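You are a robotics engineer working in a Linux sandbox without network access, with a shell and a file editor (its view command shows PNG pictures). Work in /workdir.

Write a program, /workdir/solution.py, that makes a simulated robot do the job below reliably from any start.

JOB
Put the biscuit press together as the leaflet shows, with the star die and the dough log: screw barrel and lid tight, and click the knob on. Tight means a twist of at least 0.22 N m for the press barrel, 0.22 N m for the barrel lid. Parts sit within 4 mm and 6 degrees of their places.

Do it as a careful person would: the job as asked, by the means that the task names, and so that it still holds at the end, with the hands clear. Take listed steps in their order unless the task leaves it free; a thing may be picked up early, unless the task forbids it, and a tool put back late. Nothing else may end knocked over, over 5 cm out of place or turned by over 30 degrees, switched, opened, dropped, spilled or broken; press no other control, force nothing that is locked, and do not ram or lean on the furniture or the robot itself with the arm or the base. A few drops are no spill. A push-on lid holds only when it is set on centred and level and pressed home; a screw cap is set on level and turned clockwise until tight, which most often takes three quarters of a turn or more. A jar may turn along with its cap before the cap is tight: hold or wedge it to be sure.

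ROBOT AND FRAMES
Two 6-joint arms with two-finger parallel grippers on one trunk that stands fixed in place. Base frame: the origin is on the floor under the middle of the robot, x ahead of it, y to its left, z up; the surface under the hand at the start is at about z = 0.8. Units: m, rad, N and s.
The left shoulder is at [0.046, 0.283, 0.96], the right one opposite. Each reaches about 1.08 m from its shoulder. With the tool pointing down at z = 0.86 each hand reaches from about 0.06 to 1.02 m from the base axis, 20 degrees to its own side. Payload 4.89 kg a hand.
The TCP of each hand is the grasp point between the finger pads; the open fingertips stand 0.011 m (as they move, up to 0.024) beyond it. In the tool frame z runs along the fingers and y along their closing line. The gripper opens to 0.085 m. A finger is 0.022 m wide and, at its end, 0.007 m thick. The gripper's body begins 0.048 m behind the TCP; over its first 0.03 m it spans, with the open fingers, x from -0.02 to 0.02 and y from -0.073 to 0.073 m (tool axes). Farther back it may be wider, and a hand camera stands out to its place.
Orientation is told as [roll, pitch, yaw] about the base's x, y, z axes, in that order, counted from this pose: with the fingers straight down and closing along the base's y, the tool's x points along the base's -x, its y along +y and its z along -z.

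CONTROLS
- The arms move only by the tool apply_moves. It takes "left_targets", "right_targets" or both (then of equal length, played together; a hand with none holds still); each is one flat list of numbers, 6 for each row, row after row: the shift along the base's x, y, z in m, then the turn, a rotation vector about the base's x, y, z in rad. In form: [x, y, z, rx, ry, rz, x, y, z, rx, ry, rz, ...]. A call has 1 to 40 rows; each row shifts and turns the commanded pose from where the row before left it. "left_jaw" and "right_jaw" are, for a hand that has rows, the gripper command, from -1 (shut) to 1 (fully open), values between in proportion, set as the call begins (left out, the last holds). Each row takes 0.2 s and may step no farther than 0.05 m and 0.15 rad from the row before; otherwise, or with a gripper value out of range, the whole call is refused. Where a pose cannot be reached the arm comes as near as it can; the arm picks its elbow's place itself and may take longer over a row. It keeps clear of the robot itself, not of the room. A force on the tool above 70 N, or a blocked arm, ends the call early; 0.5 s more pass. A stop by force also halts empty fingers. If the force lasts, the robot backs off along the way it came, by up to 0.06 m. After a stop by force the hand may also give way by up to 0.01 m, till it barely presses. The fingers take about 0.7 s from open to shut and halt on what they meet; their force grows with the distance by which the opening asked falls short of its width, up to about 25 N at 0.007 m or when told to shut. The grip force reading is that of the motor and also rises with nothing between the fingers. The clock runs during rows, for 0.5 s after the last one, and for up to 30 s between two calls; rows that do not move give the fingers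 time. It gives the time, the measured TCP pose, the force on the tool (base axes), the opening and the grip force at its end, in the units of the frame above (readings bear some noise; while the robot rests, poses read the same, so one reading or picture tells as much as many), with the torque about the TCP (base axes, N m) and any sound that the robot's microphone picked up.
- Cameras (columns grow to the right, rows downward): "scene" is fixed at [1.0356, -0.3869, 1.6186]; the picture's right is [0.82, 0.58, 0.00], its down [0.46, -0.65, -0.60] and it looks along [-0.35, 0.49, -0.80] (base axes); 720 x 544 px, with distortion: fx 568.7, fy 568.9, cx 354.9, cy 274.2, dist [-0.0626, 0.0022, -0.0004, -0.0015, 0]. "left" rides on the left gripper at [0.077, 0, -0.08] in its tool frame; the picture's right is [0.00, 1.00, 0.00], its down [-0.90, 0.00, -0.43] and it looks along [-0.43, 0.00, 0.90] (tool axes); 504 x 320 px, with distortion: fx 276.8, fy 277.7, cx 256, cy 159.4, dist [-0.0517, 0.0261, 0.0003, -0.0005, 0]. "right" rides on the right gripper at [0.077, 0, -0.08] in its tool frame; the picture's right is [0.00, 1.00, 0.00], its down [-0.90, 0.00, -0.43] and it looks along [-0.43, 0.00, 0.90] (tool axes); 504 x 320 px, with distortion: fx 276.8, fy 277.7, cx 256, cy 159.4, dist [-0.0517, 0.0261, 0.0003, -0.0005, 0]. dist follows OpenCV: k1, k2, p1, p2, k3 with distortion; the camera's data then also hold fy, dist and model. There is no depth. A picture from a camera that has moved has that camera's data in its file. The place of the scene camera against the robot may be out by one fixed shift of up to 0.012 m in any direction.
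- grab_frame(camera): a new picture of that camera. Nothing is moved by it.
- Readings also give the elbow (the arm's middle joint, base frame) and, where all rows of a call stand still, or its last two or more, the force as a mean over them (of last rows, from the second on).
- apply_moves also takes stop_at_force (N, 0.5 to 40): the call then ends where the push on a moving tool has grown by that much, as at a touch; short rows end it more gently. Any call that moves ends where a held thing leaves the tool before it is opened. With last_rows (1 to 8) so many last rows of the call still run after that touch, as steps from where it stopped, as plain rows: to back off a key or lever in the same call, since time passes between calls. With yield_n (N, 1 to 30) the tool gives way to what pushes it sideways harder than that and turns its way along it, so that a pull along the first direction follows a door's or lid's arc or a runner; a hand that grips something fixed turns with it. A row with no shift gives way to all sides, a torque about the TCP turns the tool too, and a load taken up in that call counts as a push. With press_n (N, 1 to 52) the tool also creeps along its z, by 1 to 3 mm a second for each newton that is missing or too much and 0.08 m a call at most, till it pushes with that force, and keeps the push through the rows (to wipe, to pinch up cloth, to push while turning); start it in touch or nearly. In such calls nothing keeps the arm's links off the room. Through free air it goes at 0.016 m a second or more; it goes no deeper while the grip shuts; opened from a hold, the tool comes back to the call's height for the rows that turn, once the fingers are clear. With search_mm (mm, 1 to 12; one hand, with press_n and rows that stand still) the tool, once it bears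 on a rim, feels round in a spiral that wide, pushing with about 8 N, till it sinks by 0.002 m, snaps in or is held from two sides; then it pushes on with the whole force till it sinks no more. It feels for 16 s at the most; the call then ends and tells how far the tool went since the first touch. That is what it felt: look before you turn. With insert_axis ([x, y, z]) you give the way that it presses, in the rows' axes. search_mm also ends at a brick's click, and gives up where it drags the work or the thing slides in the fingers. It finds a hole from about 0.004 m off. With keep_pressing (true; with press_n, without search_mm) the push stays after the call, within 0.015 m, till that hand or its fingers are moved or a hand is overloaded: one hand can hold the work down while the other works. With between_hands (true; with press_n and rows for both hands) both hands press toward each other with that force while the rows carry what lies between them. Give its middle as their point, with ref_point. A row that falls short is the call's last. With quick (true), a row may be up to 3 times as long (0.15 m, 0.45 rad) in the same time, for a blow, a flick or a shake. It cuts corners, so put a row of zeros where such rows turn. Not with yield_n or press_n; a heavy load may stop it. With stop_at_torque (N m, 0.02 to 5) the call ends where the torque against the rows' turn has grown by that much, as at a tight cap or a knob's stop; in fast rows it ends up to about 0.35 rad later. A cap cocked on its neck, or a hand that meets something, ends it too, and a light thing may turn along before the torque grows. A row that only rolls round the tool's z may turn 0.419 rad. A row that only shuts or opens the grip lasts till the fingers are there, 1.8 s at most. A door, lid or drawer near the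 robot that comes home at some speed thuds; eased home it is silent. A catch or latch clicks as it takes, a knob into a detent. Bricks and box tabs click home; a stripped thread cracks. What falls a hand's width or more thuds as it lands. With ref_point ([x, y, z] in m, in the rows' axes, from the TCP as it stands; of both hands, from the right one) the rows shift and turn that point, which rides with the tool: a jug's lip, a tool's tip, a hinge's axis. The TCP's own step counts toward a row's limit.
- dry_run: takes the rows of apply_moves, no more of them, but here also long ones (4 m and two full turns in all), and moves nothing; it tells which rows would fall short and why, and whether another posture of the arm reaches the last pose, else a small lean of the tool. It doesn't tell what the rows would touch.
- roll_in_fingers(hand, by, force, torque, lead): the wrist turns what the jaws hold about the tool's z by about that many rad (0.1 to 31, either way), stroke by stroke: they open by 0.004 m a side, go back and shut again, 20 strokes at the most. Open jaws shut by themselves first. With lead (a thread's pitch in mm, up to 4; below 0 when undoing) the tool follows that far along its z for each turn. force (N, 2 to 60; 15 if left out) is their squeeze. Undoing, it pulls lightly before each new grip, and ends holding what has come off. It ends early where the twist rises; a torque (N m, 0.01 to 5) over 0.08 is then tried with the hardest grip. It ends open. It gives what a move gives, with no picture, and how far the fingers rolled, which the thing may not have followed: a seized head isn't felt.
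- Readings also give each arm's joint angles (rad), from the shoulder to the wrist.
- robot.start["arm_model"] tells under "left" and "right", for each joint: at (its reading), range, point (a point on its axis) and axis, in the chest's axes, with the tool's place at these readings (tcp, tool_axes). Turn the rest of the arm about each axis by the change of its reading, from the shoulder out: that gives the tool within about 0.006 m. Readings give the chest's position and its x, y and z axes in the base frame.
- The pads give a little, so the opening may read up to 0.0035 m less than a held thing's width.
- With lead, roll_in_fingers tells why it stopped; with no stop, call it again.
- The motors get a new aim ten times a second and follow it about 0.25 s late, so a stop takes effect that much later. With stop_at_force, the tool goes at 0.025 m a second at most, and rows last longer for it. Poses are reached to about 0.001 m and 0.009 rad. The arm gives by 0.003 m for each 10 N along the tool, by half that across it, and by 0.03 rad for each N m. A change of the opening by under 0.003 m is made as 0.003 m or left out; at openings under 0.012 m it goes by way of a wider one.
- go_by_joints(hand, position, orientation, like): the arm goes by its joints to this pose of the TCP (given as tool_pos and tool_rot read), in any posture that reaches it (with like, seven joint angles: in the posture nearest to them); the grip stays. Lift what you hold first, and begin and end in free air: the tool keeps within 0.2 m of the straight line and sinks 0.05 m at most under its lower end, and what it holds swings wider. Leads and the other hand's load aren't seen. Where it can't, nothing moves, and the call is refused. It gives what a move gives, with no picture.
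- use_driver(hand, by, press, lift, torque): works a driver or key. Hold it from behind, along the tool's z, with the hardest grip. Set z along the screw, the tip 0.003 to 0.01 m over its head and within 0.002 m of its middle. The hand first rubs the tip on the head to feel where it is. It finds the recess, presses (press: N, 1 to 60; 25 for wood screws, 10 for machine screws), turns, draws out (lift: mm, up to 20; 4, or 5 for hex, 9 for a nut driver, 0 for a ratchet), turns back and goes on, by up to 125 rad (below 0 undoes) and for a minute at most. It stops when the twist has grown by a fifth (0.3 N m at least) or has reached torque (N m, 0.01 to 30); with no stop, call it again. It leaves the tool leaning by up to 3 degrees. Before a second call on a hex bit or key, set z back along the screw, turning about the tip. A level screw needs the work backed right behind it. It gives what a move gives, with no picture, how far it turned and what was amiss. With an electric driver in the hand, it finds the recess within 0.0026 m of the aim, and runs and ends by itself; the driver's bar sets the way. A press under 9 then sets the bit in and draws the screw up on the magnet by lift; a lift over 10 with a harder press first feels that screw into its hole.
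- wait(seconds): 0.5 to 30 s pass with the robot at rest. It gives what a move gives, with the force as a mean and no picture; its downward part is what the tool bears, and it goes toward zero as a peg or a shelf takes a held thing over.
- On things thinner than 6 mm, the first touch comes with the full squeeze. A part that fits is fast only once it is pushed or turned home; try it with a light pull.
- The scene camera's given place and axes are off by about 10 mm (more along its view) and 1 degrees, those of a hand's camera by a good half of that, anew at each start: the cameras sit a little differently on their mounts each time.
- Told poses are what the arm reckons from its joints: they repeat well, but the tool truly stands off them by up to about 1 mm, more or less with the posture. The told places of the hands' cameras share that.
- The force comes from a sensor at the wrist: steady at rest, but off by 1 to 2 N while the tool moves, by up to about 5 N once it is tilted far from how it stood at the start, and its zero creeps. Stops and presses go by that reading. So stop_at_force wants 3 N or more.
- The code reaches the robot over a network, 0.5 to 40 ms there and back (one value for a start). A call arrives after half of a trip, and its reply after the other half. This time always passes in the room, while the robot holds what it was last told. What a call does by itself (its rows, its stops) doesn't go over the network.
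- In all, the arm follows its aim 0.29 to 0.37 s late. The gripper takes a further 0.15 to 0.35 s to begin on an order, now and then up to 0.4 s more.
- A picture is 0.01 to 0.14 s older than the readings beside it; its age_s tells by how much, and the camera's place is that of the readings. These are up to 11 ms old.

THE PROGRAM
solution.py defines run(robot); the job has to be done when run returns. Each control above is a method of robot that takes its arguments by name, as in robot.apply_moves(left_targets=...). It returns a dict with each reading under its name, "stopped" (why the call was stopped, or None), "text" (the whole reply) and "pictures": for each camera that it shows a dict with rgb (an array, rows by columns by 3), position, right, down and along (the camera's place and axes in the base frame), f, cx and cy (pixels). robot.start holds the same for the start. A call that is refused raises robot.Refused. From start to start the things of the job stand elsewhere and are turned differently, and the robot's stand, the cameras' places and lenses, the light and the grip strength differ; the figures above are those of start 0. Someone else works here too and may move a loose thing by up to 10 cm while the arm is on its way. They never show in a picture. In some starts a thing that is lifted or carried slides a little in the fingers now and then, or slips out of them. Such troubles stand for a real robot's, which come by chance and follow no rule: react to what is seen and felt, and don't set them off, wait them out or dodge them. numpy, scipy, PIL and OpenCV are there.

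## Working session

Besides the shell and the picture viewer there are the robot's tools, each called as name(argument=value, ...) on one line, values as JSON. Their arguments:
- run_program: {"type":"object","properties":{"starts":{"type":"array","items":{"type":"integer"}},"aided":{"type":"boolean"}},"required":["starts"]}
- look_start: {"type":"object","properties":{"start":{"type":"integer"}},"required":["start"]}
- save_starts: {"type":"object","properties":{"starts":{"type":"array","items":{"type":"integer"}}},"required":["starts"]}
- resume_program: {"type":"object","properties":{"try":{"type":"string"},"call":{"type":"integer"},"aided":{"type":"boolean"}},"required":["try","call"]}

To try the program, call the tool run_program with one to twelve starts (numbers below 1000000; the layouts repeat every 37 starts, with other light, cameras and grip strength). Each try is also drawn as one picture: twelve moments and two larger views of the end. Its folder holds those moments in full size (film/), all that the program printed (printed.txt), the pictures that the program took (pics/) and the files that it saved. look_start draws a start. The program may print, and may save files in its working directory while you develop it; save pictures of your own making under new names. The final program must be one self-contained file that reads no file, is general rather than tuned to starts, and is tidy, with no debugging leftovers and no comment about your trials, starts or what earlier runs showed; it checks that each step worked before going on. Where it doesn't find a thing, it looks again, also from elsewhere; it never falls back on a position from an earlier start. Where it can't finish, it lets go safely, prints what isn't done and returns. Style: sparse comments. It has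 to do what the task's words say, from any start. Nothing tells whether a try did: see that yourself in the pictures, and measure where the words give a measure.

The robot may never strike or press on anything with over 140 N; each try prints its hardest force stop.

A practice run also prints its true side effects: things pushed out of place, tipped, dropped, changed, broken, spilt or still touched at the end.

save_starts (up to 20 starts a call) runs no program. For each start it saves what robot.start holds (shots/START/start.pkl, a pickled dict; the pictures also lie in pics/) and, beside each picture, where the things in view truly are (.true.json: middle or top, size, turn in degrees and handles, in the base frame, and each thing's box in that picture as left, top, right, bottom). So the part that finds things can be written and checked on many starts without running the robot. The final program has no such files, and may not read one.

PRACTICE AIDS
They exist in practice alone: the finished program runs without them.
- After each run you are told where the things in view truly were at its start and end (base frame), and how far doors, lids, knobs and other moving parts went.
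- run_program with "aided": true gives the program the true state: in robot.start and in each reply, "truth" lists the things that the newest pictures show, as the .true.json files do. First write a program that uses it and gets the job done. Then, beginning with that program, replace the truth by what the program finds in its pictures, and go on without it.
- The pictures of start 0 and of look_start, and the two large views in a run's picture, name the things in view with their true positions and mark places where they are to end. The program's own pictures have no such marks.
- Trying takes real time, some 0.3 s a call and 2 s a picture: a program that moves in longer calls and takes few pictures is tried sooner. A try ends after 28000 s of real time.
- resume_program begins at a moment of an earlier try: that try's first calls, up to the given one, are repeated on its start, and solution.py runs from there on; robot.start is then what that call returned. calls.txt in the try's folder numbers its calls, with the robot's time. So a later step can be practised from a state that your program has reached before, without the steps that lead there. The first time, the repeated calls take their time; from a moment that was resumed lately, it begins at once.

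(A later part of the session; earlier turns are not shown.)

View /workdir/view/m0.jpg

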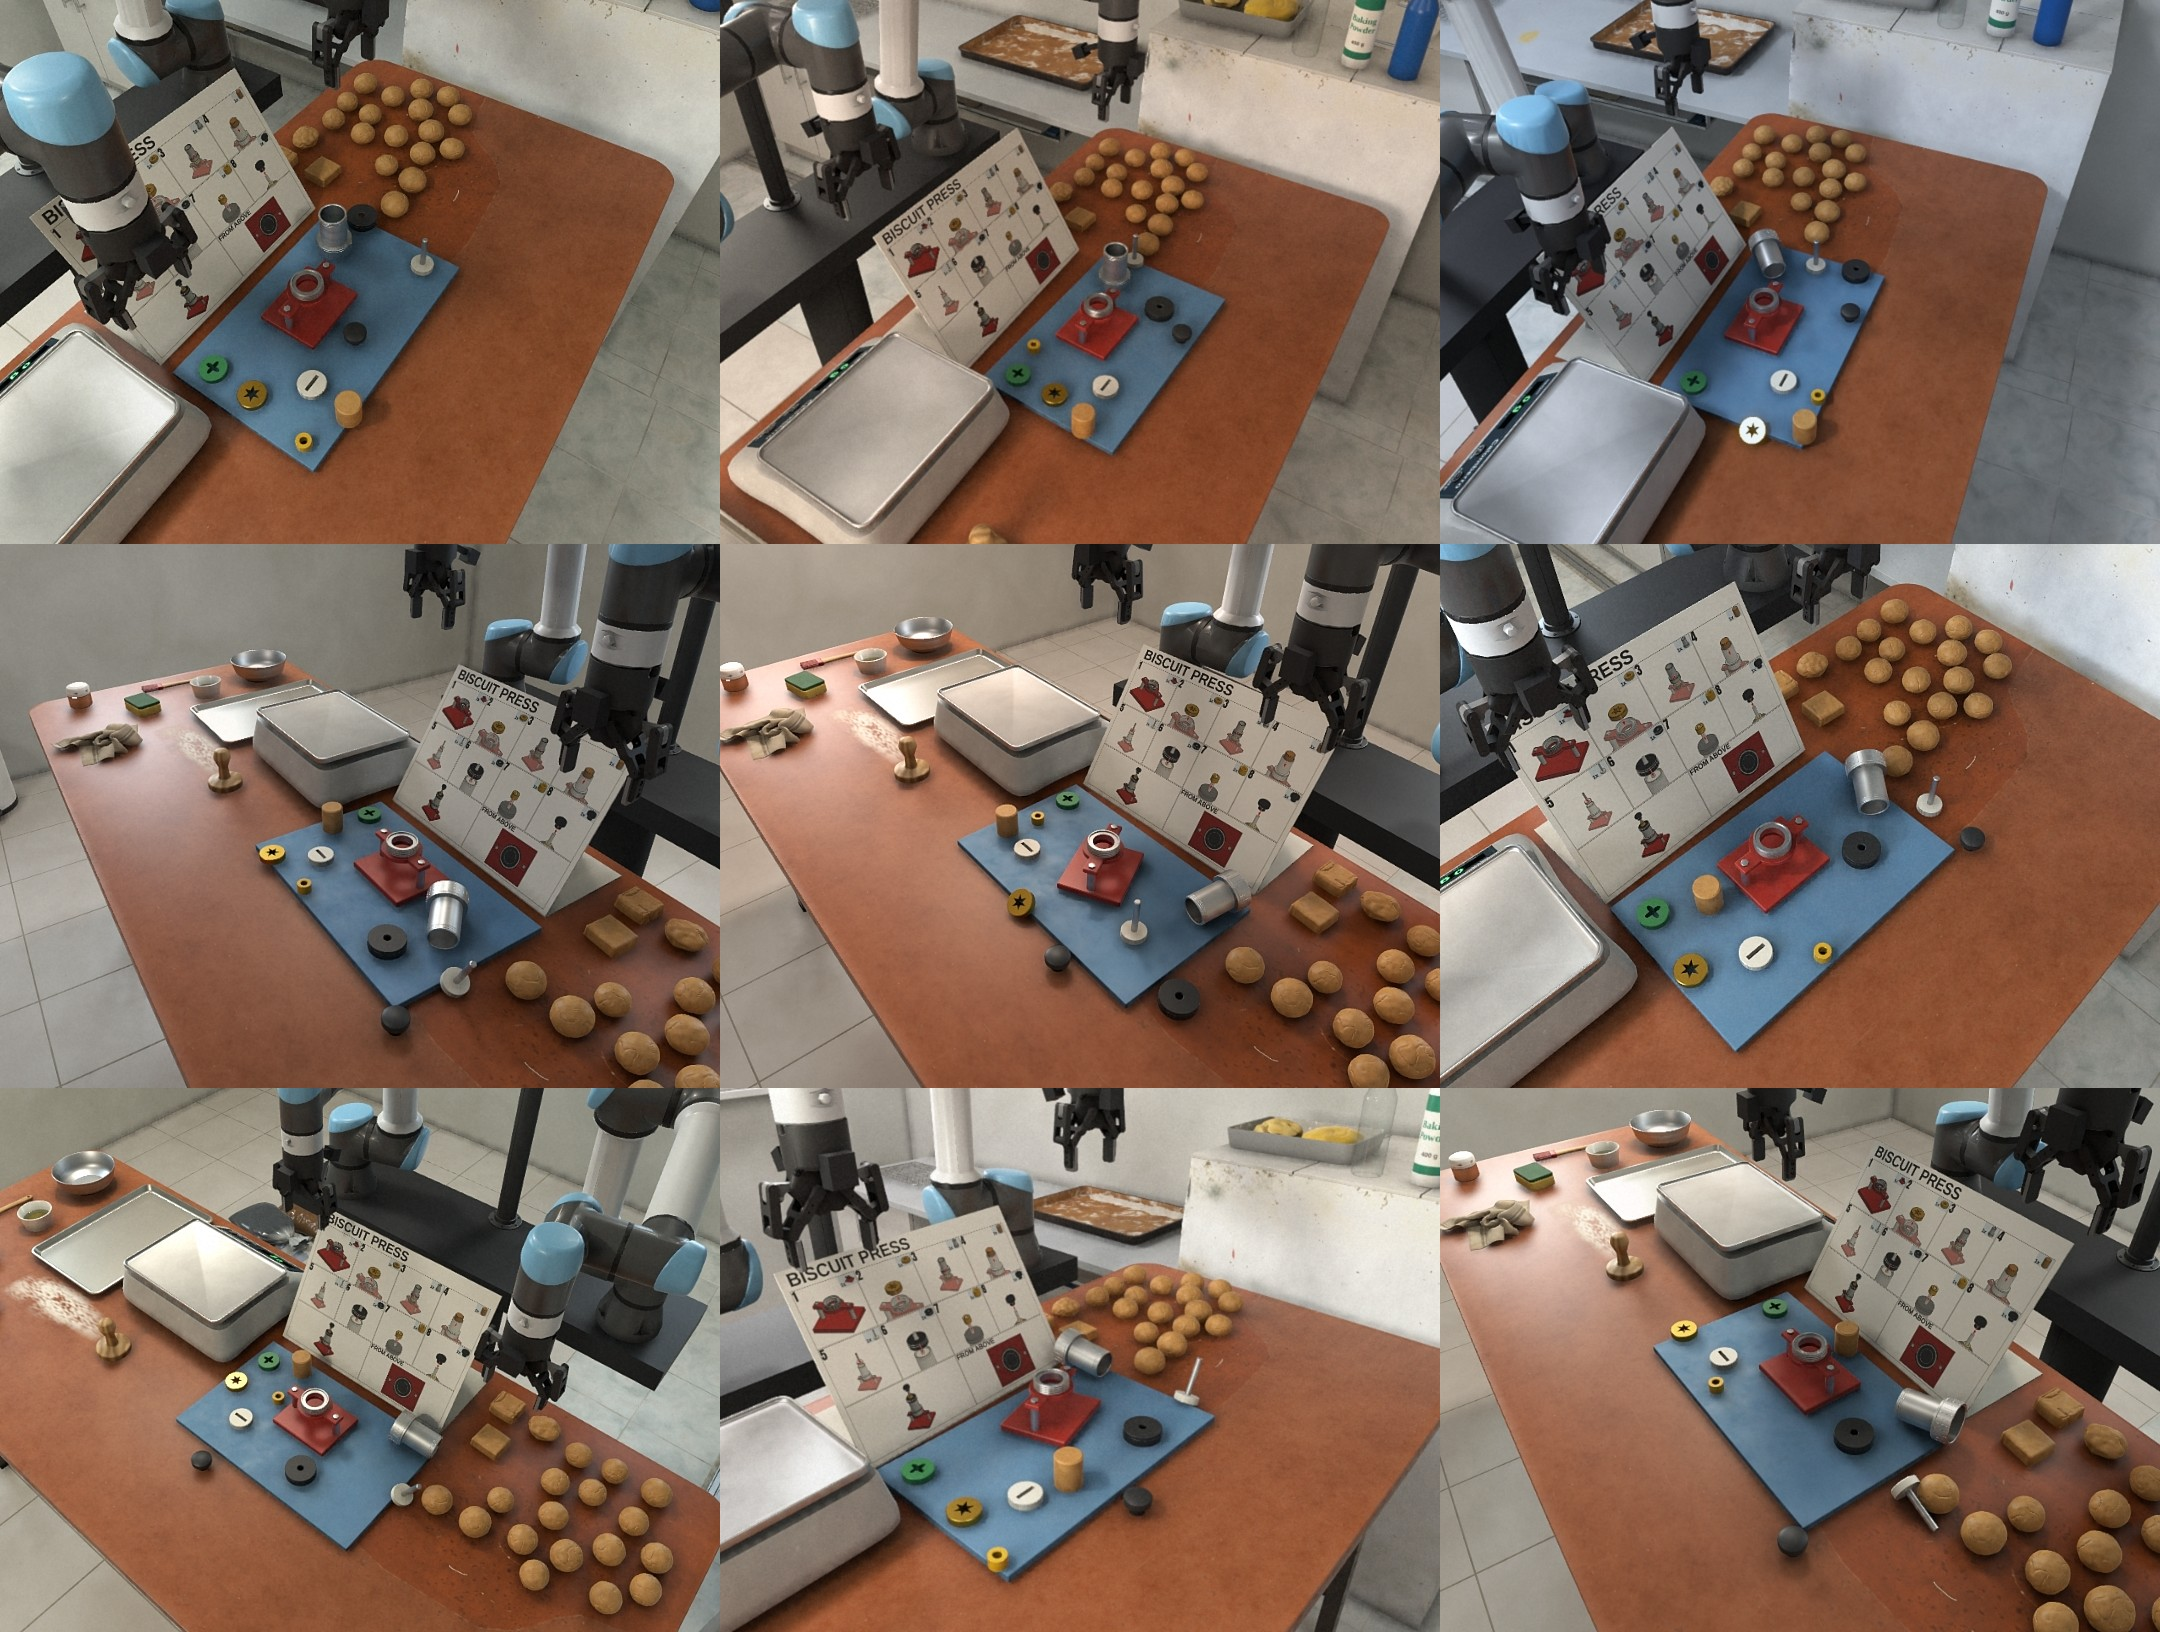

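```bash
cd /workdir; python3 - <<'E'
from PIL import Image
import json,os
im=Image.open('shots/7/pics/000_scene.png').crop((30,100,380,400)).resize((1400,1200),Image.LANCZOS); im.save('view/a.jpg',quality=92)
for s in range(37):
    if not os.path.exists(f'shots/{s}/start.pkl'): continue
    T={}
    for c in ['scene','left','right']:
        for t in json.load(open(f'shots/{s}/pics/000_{c}.true.json'))['things']: T[t['name']]=t
    print(s,' '.join(f"{n.split()[-1]}:{T[n].get('tilt')}" for n in ["press barrel","star die","chilled dough log","press piston","stop collar","barrel lid","press knob"] if T[n].get('tilt')))
    if s in (2,8,31): print([T[n] for n in ["press barrel","press piston"]])
E
```

```text
0 
1 
2 barrel:97 die:28
[{'name': 'press barrel', 'centre': [0.647, 0.274, 0.842], 'size': [0.064, 0.064, 0.088], 'yaw': -50.0, 'tilt': 97, 'foot_top_z': [0.805, 0.879], 'box': [506, 180, 512, 194]}, {'name': 'press piston', 'centre': [0.74, 0.305, 0.849], 'size': [0.041, 0.041, 0.075], 'yaw': 90.0, 'tilt': 0, 'foot_top_z': [0.812, 0.887]}]
3 barrel:97 piston:25
4 barrel:97 die:35
5 barrel:97
6 barrel:97 piston:28
7 barrel:97 piston:26
8 barrel:97 piston:103
[{'name': 'press barrel', 'centre': [0.63, 0.104, 0.842], 'size': [0.064, 0.064, 0.088], 'yaw': -71.0, 'tilt': 97, 'foot_top_z': [0.805, 0.879]}, {'name': 'press piston', 'centre': [0.735, 0.204, 0.813], 'size': [0.041, 0.041, 0.075], 'yaw': 175.0, 'tilt': 103, 'foot_top_z': [0.782, 0.844]}]
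9 barrel:97
10 barrel:105
11 barrel:97
12 barrel:90
13 barrel:97 die:24
14 barrel:104 collar:90
15 die:23
16 barrel:97
17 barrel:97 die:29
18 barrel:97 die:28
19 barrel:98
20 
21 barrel:97 knob:64
22 barrel:99 piston:26 collar:50
23 barrel:97 collar:90
24 barrel:100 piston:103
26 
27 barrel:98
28 barrel:97 collar:90
29 barrel:97 piston:24
31 barrel:97 log:90
[{'name': 'press barrel', 'centre': [0.656, 0.123, 0.842], 'size': [0.064, 0.064, 0.088], 'yaw': -22.0, 'tilt': 97, 'foot_top_z': [0.805, 0.879], 'box': [460, 164, 512, 226]}, {'name': 'press piston', 'centre': [0.815, 0.194, 0.837], 'size': [0.041, 0.041, 0.075], 'yaw': 142.0, 'tilt': 0, 'foot_top_z': [0.8, 0.875], 'box': [473, 245, 512, 283]}]
32 barrel:97 log:90
33 
34 
35 barrel:97 die:29
36 barrel:97
```

View /workdir/view/a.jpg

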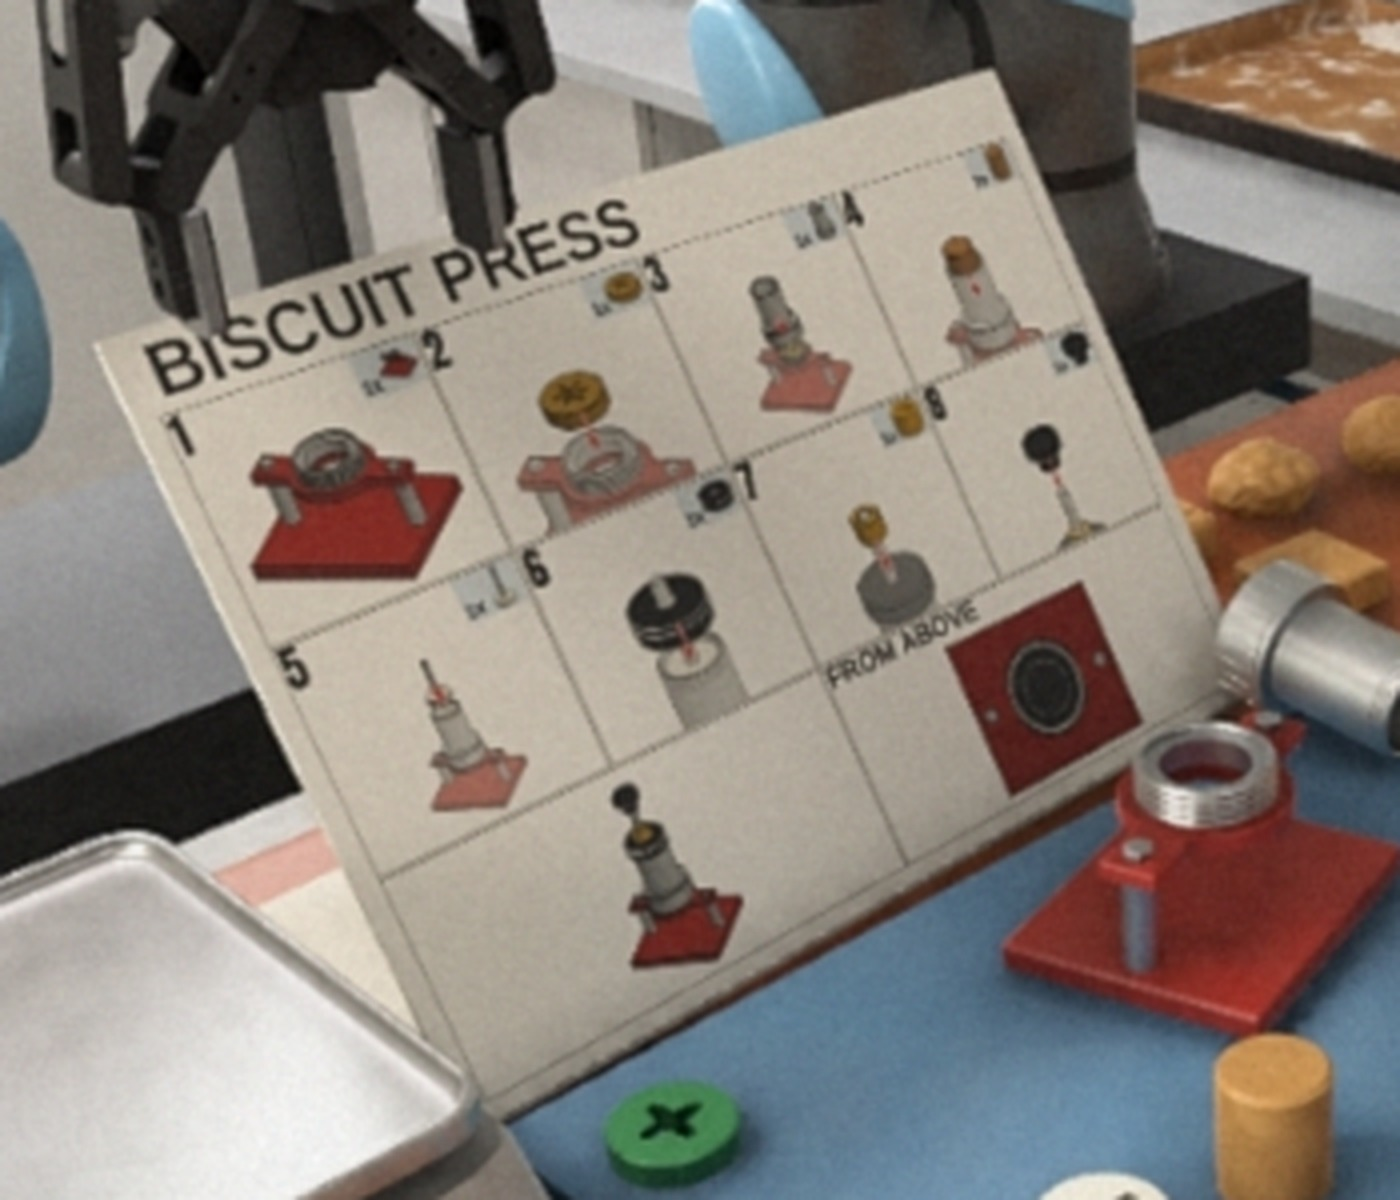

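View /workdir/view/m2.jpg

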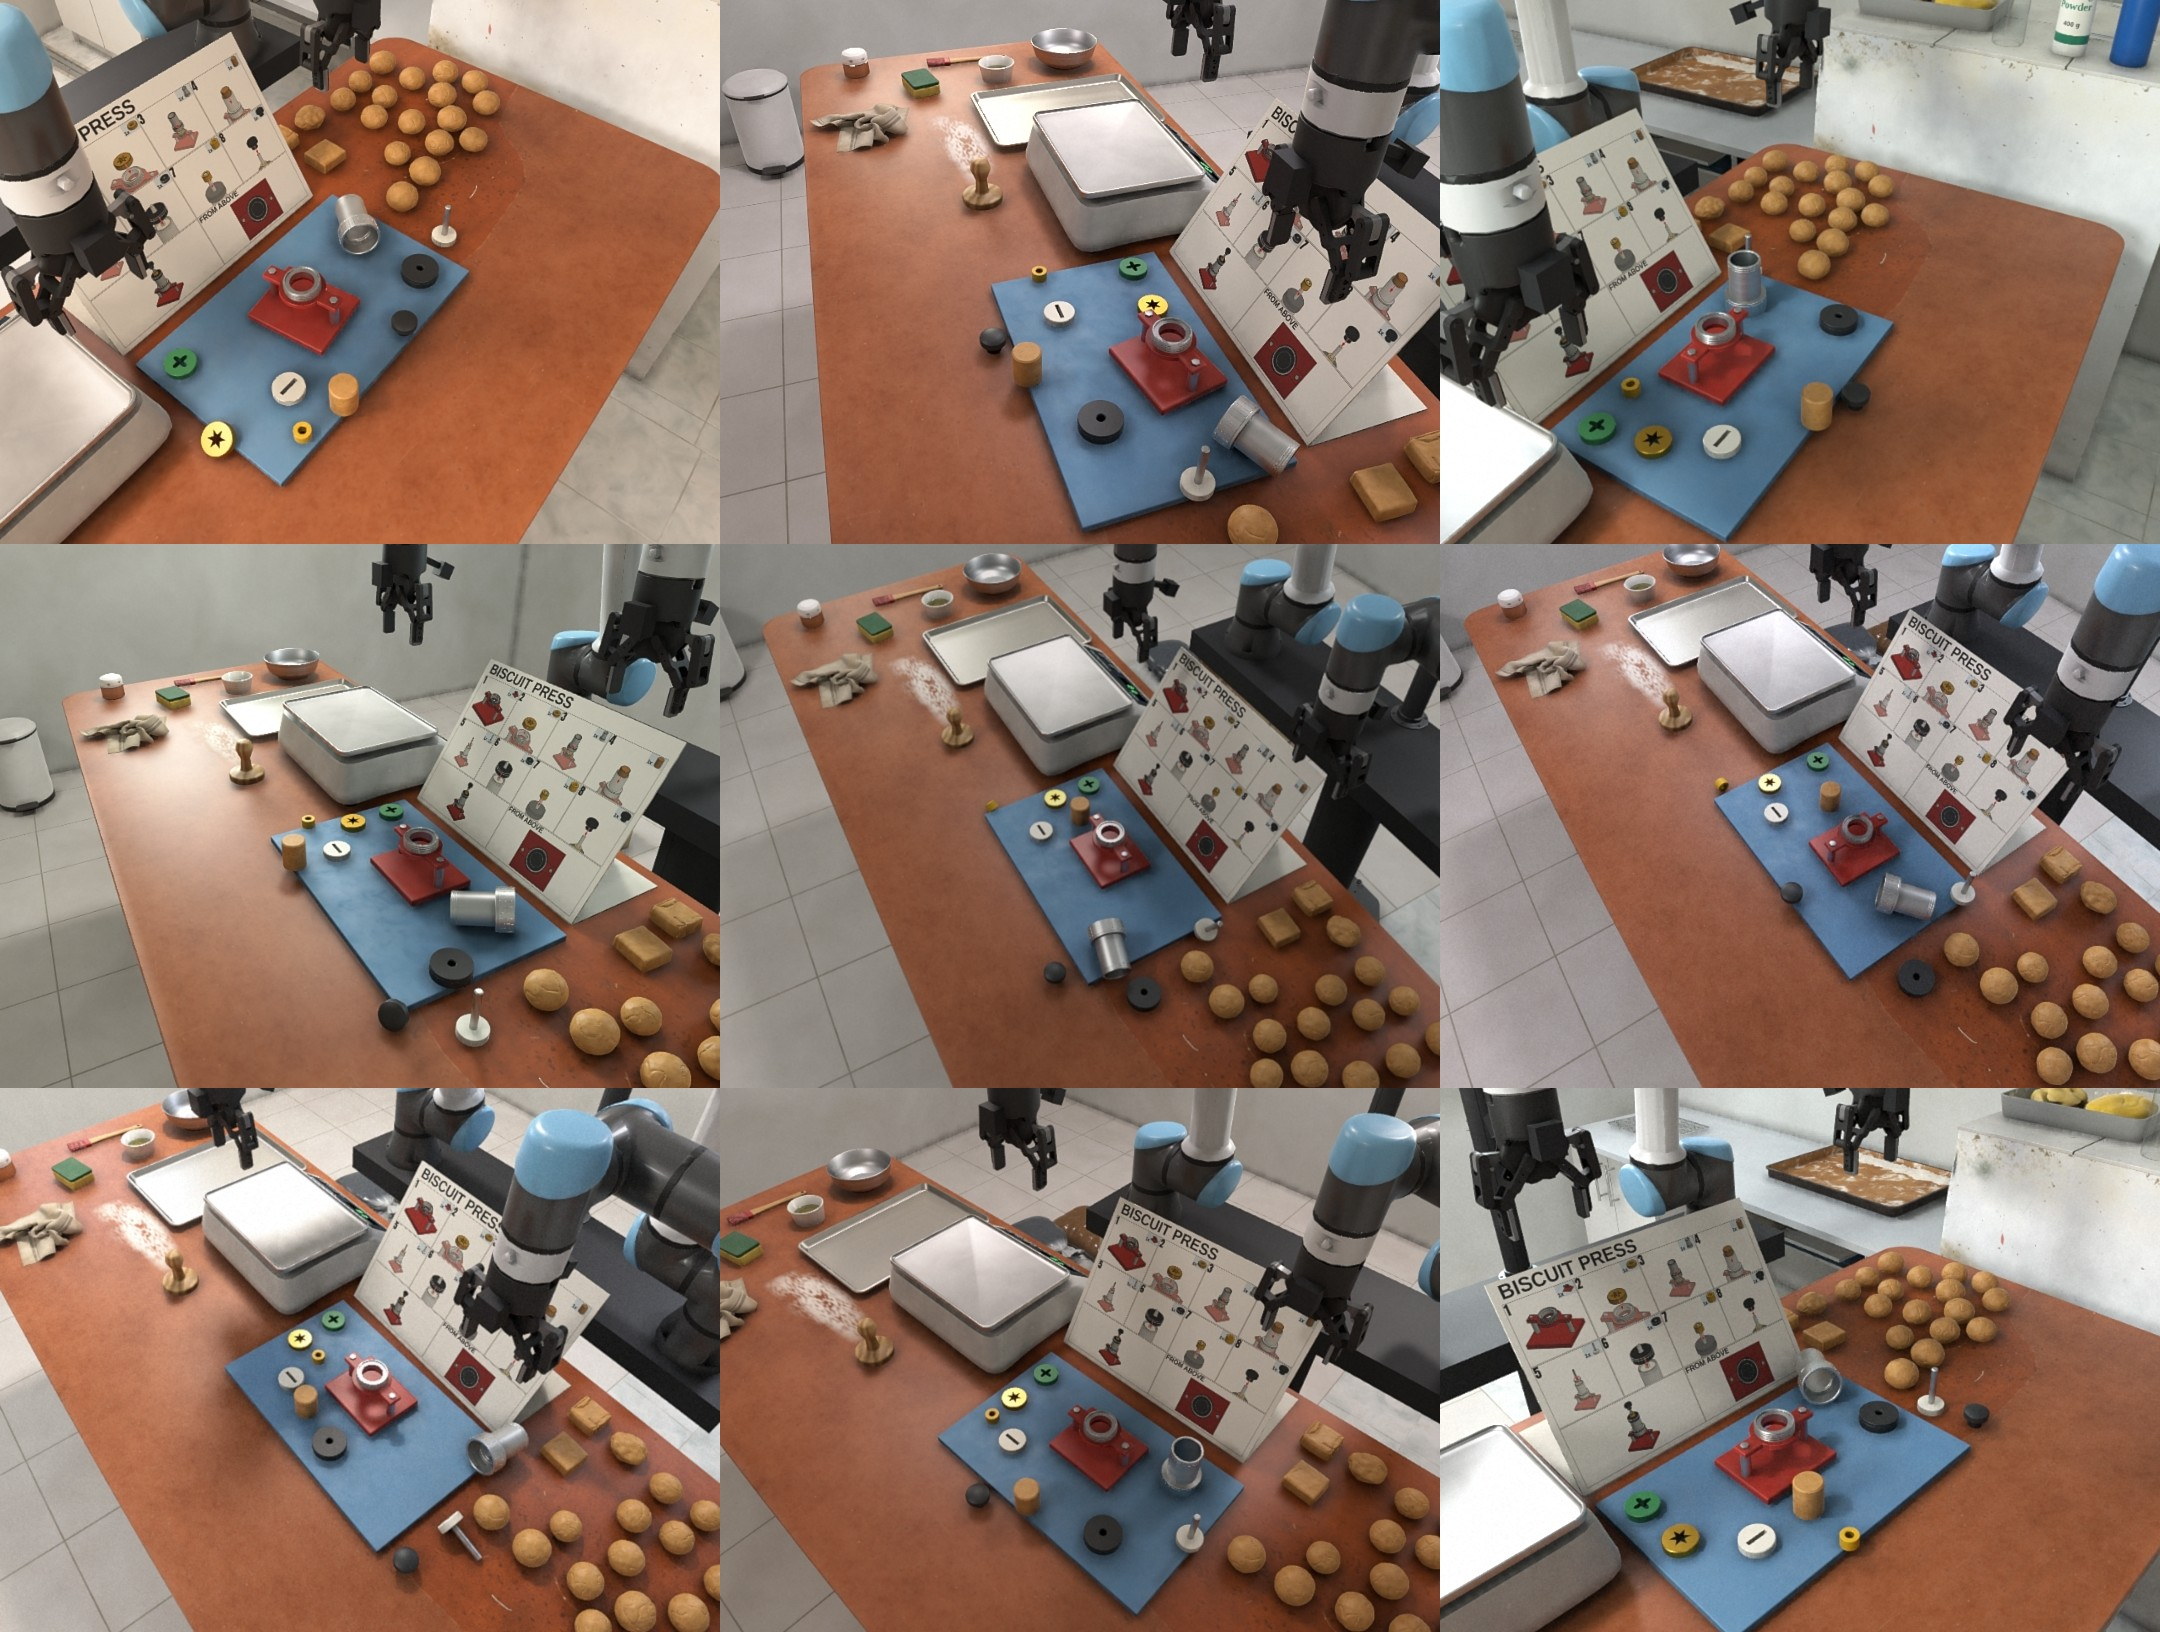

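```bash
cd /workdir; cat > solution.py <<'E'
import numpy as np, time, os, pickle, sys
from scipy.spatial.transform import Rotation as Rot
R0=np.diag([-1.,1,-1])
def run(robot):
    print(os.getcwd(), sys.version, os.cpu_count(), os.path.exists('/workdir/dev'))
    print([m for m in dir(robot) if not m.startswith('_')])
    st={'r':robot.start}
    def pose(h):
        r=st['r']; return np.array(r[h+'_tool_pos']), Rot.from_euler('xyz',r[h+'_tool_rot']).as_matrix()@R0
    def go(h,p,rpy,**k):
        p0,Ra=pose(h); Rb=Rot.from_euler('xyz',rpy).as_matrix()@R0
        rv=Rot.from_matrix(Rb@Ra.T).as_rotvec(); d=np.array(p)-p0
        n=int(max(np.linalg.norm(d)/.045,np.linalg.norm(rv)/.14))+1
        t=time.time()
        r=robot.apply_moves(**{h+'_targets':list(np.r_[d,rv]/n)*n},**k); st['r']=r
        print('go',time.time()-t,r['text'],list(r.keys()),list(r.get('pictures',{})))
    def pic(h):
        t=time.time()
        r=robot.grab_frame(camera=h); print('pic',time.time()-t,r['text'],list(r.keys()))
        return r
    print(robot.start.get('truth'))
    go('right',[.65,-.3,1.1],[0,0,0])
    go('left',[.70,.155,1.1],[0,0,0])
    go('left',[.64,.155,.96],[0,0,0]); pic('left')
    go('left',[.66,.02,.94],[0,0,0]); pic('left')
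    go('left',[.77,.2,.93],[0,0,0]); pic('left')
    go('left',[.77,.2,1.1],[0,0,1.5])
    go('left',[.7,.1,1.1],[0,0,2.8])
    go('left',[.62,.1,1.0],[0,-.6,2.8]); pic('left')
    go('left',[.62,-.05,1.0],[0,-.6,2.8]); pic('left')
    print(robot.dry_run(left_targets=[.5,0,0,0,0,0]))
    print(robot.wait(seconds=.5)['text'])
E
```

```text
(no output)
```

run_program(starts=[0], aided=true)

```text
start 0: the program ran to its end; ended at 16 s after 16 calls; force stops 0; side effects: none; picture: runs/004_start0/film.png
truly, at the start (base frame, m): biscuit press stand middle [0.66, 0.02, 0.849], turned 90.0 degrees; star die middle [0.685, -0.16, 0.818], turned 90.0 degrees; chilled dough log middle [0.825, -0.104, 0.837], turned -128.0 degrees; press piston middle [0.773, 0.202, 0.849], turned -105.0 degrees; stop collar middle [0.796, -0.176, 0.82], turned 1.0 degrees; press barrel middle [0.615, 0.155, 0.856], turned 90.0 degrees; barrel lid middle [0.621, 0.237, 0.82], turned -97.0 degrees; press knob middle [0.758, 0.011, 0.826], turned 26.0 degrees; flower die middle [0.605, -0.16, 0.818], turned 90.0 degrees; ribbon die middle [0.75, -0.095, 0.818], turned 90.0 degrees; weighing scale middle [0.512, -0.4, 0.858], turned -90.0 degrees; press leaflet middle [0.425, 0.01, 0.933], turned 90.0 degrees; dough ball middle [0.653, 0.305, 0.82]; small blue board middle [0.69, 0.02, 0.806], turned 90.0 degrees; dough ball middle [0.647, 0.383, 0.82]; dough block middle [0.475, 0.309, 0.811]
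truly, at the end (base frame, m): biscuit press stand middle [0.66, 0.02, 0.849], turned 90.0 degrees; star die middle [0.685, -0.16, 0.818], turned 90.0 degrees; chilled dough log middle [0.825, -0.104, 0.837], turned -128.0 degrees; press piston middle [0.773, 0.202, 0.849], turned -105.0 degrees; stop collar middle [0.796, -0.176, 0.82], turned 1.0 degrees; press barrel middle [0.615, 0.155, 0.856], turned 90.0 degrees; barrel lid middle [0.621, 0.237, 0.82], turned -97.0 degrees; press knob middle [0.758, 0.011, 0.826], turned 26.0 degrees; small blue board middle [0.69, 0.02, 0.806], turned 90.0 degrees; weighing scale middle [0.512, -0.4, 0.858], turned -90.0 degrees; flower die middle [0.605, -0.16, 0.818], turned 90.0 degrees; ribbon die middle [0.75, -0.095, 0.818], turned 90.0 degrees; press leaflet middle [0.425, 0.01, 0.933], turned 90.0 degrees; dough ball middle [0.653, 0.305, 0.82]; wooden biscuit press middle [0.785, -0.455, 0.843], turned -90.0 degrees; dough ball middle [0.647, 0.383, 0.82]
.016], 'yaw': 1.0, 'tilt': 0, 'foot_top_z': [0.812, 0.828]}, {'name': 'press barrel', 'centre': [0.615, 0.155, 0.856], 'size': [0.064, 0.064, 0.088], 'yaw': 90.0, 'tilt': 0, 'foot_top_z': [0.812, 0.9]}, {'name': 'barrel lid', 'centre': [0.621, 0.237, 0.82], 'size': [0.058, 0.058, 0.017], 'yaw': -97.0, 'tilt': 0, 'foot_top_z': [0.812, 0.829]}, {'name': 'press knob', 'centre': [0.758, 0.011, 0.826], 'size': [0.038, 0.038, 0.029], 'yaw': 26.0, 'tilt': 0, 'foot_top_z': [0.812, 0.841]}, {'name': 'small blue board', 'centre': [0.69, 0.02, 0.806], 'size': [0.44, 0.28, 0.012], 'yaw': 90.0, 'tilt': 0, 'foot_top_z': [0.8, 0.812]}, {'name': 'weighing scale', 'centre': [0.512, -0.4, 0.858], 'size': [0.355, 0.33, 0.116], 'yaw': -90.0, 'tilt': 0, 'foot_top_z': [0.8, 0.916]}, {'name':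 'flower die', 'centre': [0.605, -0.16, 0.818], 'size': [0.046, 0.046, 0.012], 'yaw': 90.0, 'tilt': 0, 'foot_top_z': [0.812, 0.824]}, {'name': 'ribbon die', 'centre': [0.75, -0.095, 0.818], 'size': [0.046, 0.046, 0.012], 'yaw': 90.0, 'tilt': 0, 'foot_top_z': [0.812, 0.824]}, {'name': 'press leaflet', 'centre': [0.425, 0.01, 0.933], 'size': [0.42, 0.193, 0.265], 'yaw': 90.0, 'tilt': 0, 'foot_top_z': [0.8, 1.065]}, {'name': 'dough ball', 'centre': [0.653, 0.305, 0.82], 'corners': [[0.674, 0.321, 0.815], [0.641, 0.33, 0.82], [0.628, 0.294, 0.82], [0.664, 0.28, 0.82]], 'top_z': 0.84}, {'name': 'wooden biscuit press', 'centre': [0.785, -0.455, 0.843], 'size': [0.076, 0.076, 0.087], 'yaw': -90.0, 'tilt': 0, 'foot_top_z': [0.8, 0.887]}, {'name': 'dough ball', 'centre': [0.647, 0.383, 0.82], 'corners': [[0.675, 0.379, 0.816], [0.65, 0.41, 0.816], [0.618, 0.38, 0.821], [0.649, 0.355, 0.821]], 'top_z': 0.841}], 'pictures': {}}
time: 16.2
left_tool_pos: [0.687, 0.0961, 1.0827]
left_tool_rot: [0.016, -0.1, 2.775]
left_ft_force: [-0.1, 0.2, 0.2]
left_mean force: [-0.14, 0.22, 0.24]
left_wrist_torque: [-0.04, -0.01, -0.03]
left_finger_gap: 0.0852
left_gripper_force: 0.0
left_joint angles: [0.283, 0.56, 0.0, 0.976, 1.435, 1.564, 3.06]
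left_elbow: [0.2749, 0.35, 1.32]
right_tool_pos: [0.6497, -0.2998, 1.1]
right_tool_rot: [0.0, 0.0, 0.0]
right_ft_force: [0.3, -0.1, 0.0]
right_mean force: [0.14, 0.06, -0.02]
right_wrist_torque: [-0.02, 0.04, 0.0]
right_finger_gap: 0.0852
right_gripper_force: 0.0
right_joint angles: [-0.023, 0.229, 0.0, 1.424, 1.651, 1.571, -0.023]
right_elbow: [0.1561, -0.4152, 1.3742]
chest position: [-0.0001, -0.0001, 0.9598]
chest axes: [[1.0, 0.0, 0.0], [0.0, 1.0, 0.0], [0.0, 0.0, 1.0]]
```

```bash
cd /workdir; ls runs/004_start0 runs/004_start0/*/; cat runs/004_start0/calls.txt | cut -c1-200; grep -v "_ft_force\|elbow\|chest\|torque\|gripper_force\|right_" runs/004_start0/printed.txt | cut -c1-420 | head -90
```

```text
runs/004_start0:
calls.txt
film
film.png
pics
printed.txt
solution.py

runs/004_start0/film/:
00_0s.png
01_0s.png
02_6s.png
03_6s.png
04_6s.png
05_6s.png
06_13s.png
07_13s.png
08_13s.png
09_13s.png
10_16s.png
11_16s.png

runs/004_start0/pics/:
000_left.json
000_left.png
000_right.json
000_right.png
000_scene.json
000_scene.png
004_left.json
004_left.png
007_left.json
007_left.png
009_left.json
009_left.png
014_left.json
014_left.png
016_left.json
016_left.png
1 1.4 s apply_moves
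2 2.7 s apply_moves
3 4.2 s apply_moves
4 4.2 s grab_frame
5 5.7 s apply_moves
6 5.8 s grab_frame
7 7.5 s apply_moves
8 7.5 s grab_frame
9 10.4 s apply_moves
10 13.3 s apply_moves
11 14.2 s apply_moves
12 14.2 s grab_frame
13 15.2 s apply_moves
14 15.2 s grab_frame
15 15.2 s dry_run
16 16.2 s wait
/workdir/runs/004_start0 3.13.15 (main, Aug  5 2026, 12:25:43) [GCC 15.3.0] 2 True
['Refused', 'start']
[{'name': 'biscuit press stand', 'centre': [0.66, 0.02, 0.849], 'size': [0.13, 0.11, 0.075], 'yaw': 90.0, 'tilt': 0, 'foot_top_z': [0.812, 0.887]}, {'name': 'star die', 'centre': [0.685, -0.16, 0.818], 'size': [0.046, 0.046, 0.012], 'yaw': 90.0, 'tilt': 0, 'foot_top_z': [0.812, 0.824]}, {'name': 'chilled dough log', 'centre': [0.825, -0.104, 0.837], 'size': [0.039, 0.039, 0.05], 'yaw': -128.0, 'tilt': 0, 'foot_top_z'
go 0.687161922454834 time: 1.4
left_tool_pos: [0.6076, 0.2309, 1.1422]
left_tool_rot: [-0.002, -0.002, 0.0]
left_finger_gap: 0.0852
left_joint angles: [0.098, 0.169, 0.0, 1.389, 1.56, 1.569, 0.099]
right joints allow a turn about the tool's z of: [2.967, -2.967]
go 0.6658449172973633 time: 2.7
left_tool_pos: [0.6998, 0.1553, 1.0997]
left_tool_rot: [0.0, 0.002, 0.0]
left_finger_gap: 0.0852
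left_joint angles: [0.197, 0.457, 0.0, 1.112, 1.569, 1.571, 0.199]
left joints allow a turn about the tool's z of: [3.142, -2.793]
go 0.7567367553710938 time: 4.2
left_tool_pos: [0.6407, 0.1543, 0.9605]
left_tool_rot: [-0.002, -0.002, 0.0]
left_finger_gap: 0.0852
left_joint angles: [0.216, 0.391, 0.0, 1.574, 1.967, 1.571, 0.218]
left joints allow a turn about the tool's z of: [3.142, -2.793]
pic 0.37387681007385254 taken ['stopped', 'text', 'taken', 'truth', 'pictures']
go 0.8257849216461182 time: 5.7
left_tool_pos: [0.6594, 0.0205, 0.9399]
left_tool_rot: [0.005, 0.004, 0.002]
left_finger_gap: 0.0852
left_joint angles: [0.401, 0.597, 0.0, 1.311, 1.902, 1.574, 0.403]
left joints allow a turn about the tool's z of: [3.316, -2.618]
pic 0.6478443145751953 taken ['stopped', 'text', 'taken', 'truth', 'pictures']
go 0.7485415935516357 time: 7.5
left_tool_pos: [0.7708, 0.2, 0.93]
left_tool_rot: [-0.005, -0.005, 0.0]
left_finger_gap: 0.0852
left_joint angles: [0.117, 0.654, 0.0, 1.243, 1.904, 1.567, 0.119]
left joints allow a turn about the tool's z of: [3.142, -2.793]
pic 0.33670544624328613 taken ['stopped', 'text', 'taken', 'truth', 'pictures']
go 1.7475557327270508 time: 10.4
left_tool_pos: [0.7691, 0.2001, 1.1002]
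left_tool_rot: [0.0, -0.002, 1.497]
left_finger_gap: 0.0852
left_joint angles: [0.12, 0.599, 0.0, 0.892, 1.491, 1.573, 1.618]
left joints allow a turn about the tool's z of: [4.538, -1.396]
go 1.863891363143921 time: 13.3
left_tool_pos: [0.7002, 0.1017, 1.1]
left_tool_rot: [0.0, 0.003, 2.786]
left_finger_gap: 0.0852
left_joint angles: [0.272, 0.517, 0.0, 1.025, 1.543, 1.569, 3.058]
left joints allow a turn about the tool's z of: [6.109, 0.0]
go 1.078258752822876 time: 14.2
left_tool_pos: [0.6901, 0.1016, 1.087]
left_tool_rot: [0.01, -0.075, 2.783]
left_finger_gap: 0.0852
left_joint angles: [0.276, 0.543, 0.0, 0.997, 1.463, 1.566, 3.06]
left hand out of reach, approached as far as the arm can: row 1 (row 1: joint 6 at its end (1 is at the shoulder); short by 0.009 m and 0.052 rad)
left joints allow a turn about the tool's z of: [6.109, 0.0]
pic 0.7053847312927246 taken ['stopped', 'text', 'taken', 'truth', 'pictures']
go 0.5305447578430176 time: 15.2
left_tool_pos: [0.687, 0.096, 1.0827]
left_tool_rot: [0.016, -0.1, 2.775]
left_finger_gap: 0.0852
left_joint angles: [0.283, 0.56, 0.0, 0.976, 1.435, 1.564, 3.06]
left hand out of reach, approached as far as the arm can: row 1 (row 1: joint 6 at its end (1 is at the shoulder); short by 0.029 m and 0.087 rad)
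left joints allow a turn about the tool's z of: [6.109, 0.0]
pic 0.5209717750549316 taken ['stopped', 'text', 'taken', 'truth', 'pictures']
{'stopped': None, 'text': 'left hand would fall short: row 1 (row 1: joint 3 at its end (1 is at the shoulder); short by 0.381 m and 0.0 rad; no clear posture reaches the last pose from here)', 'left hand would fall short': 'row 1 (row 1: joint 3 at its end (1 is at the shoulder); short by 0.381 m and 0.0 rad; no clear posture reaches the last pose from here)', 'truth': [{'name': 'biscuit press stand', 'centre': [0.6
time: 16.2
left_tool_pos: [0.687, 0.0961, 1.0827]
left_tool_rot: [0.016, -0.1, 2.775]
left_mean force: [-0.14, 0.22, 0.24]
left_finger_gap: 0.0852
left_joint angles: [0.283, 0.56, 0.0, 0.976, 1.435, 1.564, 3.06]
```

```bash
cd /workdir; grep -m3 "^go" runs/004_start0/printed.txt | cut -c1-100; grep -m1 "chest axes" runs/004_start0/printed.txt; python3 - <<'E'
from PIL import Image
M=Image.new('RGB',(504*4,320*4))
for i,n in enumerate(['004','007','009','014']):
    M.paste(Image.open(f'runs/004_start0/pics/{n}_left.png').resize((1008,640),Image.LANCZOS),(1008*(i%2),640*(i//2)))
M.save('view/a.jpg',quality=92)
E
```

```text
go 0.687161922454834 time: 1.4
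go 0.6658449172973633 time: 2.7
go 0.7567367553710938 time: 4.2
chest axes: [[1.0, 0.0, 0.0], [0.0, 1.0, 0.0], [0.0, 0.0, 1.0]] ['stopped', 'text', 'time', 'left_tool_pos', 'left_tool_rot', 'left_ft_force', 'left_wrist_torque', 'left_finger_gap', 'left_gripper_force', 'left_joint angles', 'left_elbow', 'right_tool_pos', 'right_tool_rot', 'right_ft_force', 'right_wrist_torque', 'right_finger_gap', 'right_gripper_force', 'right_joint angles', 'right_elbow', "right joints allow a turn about the tool's z of", 'chest position', 'chest axes', 'truth', 'pictures'] []
```

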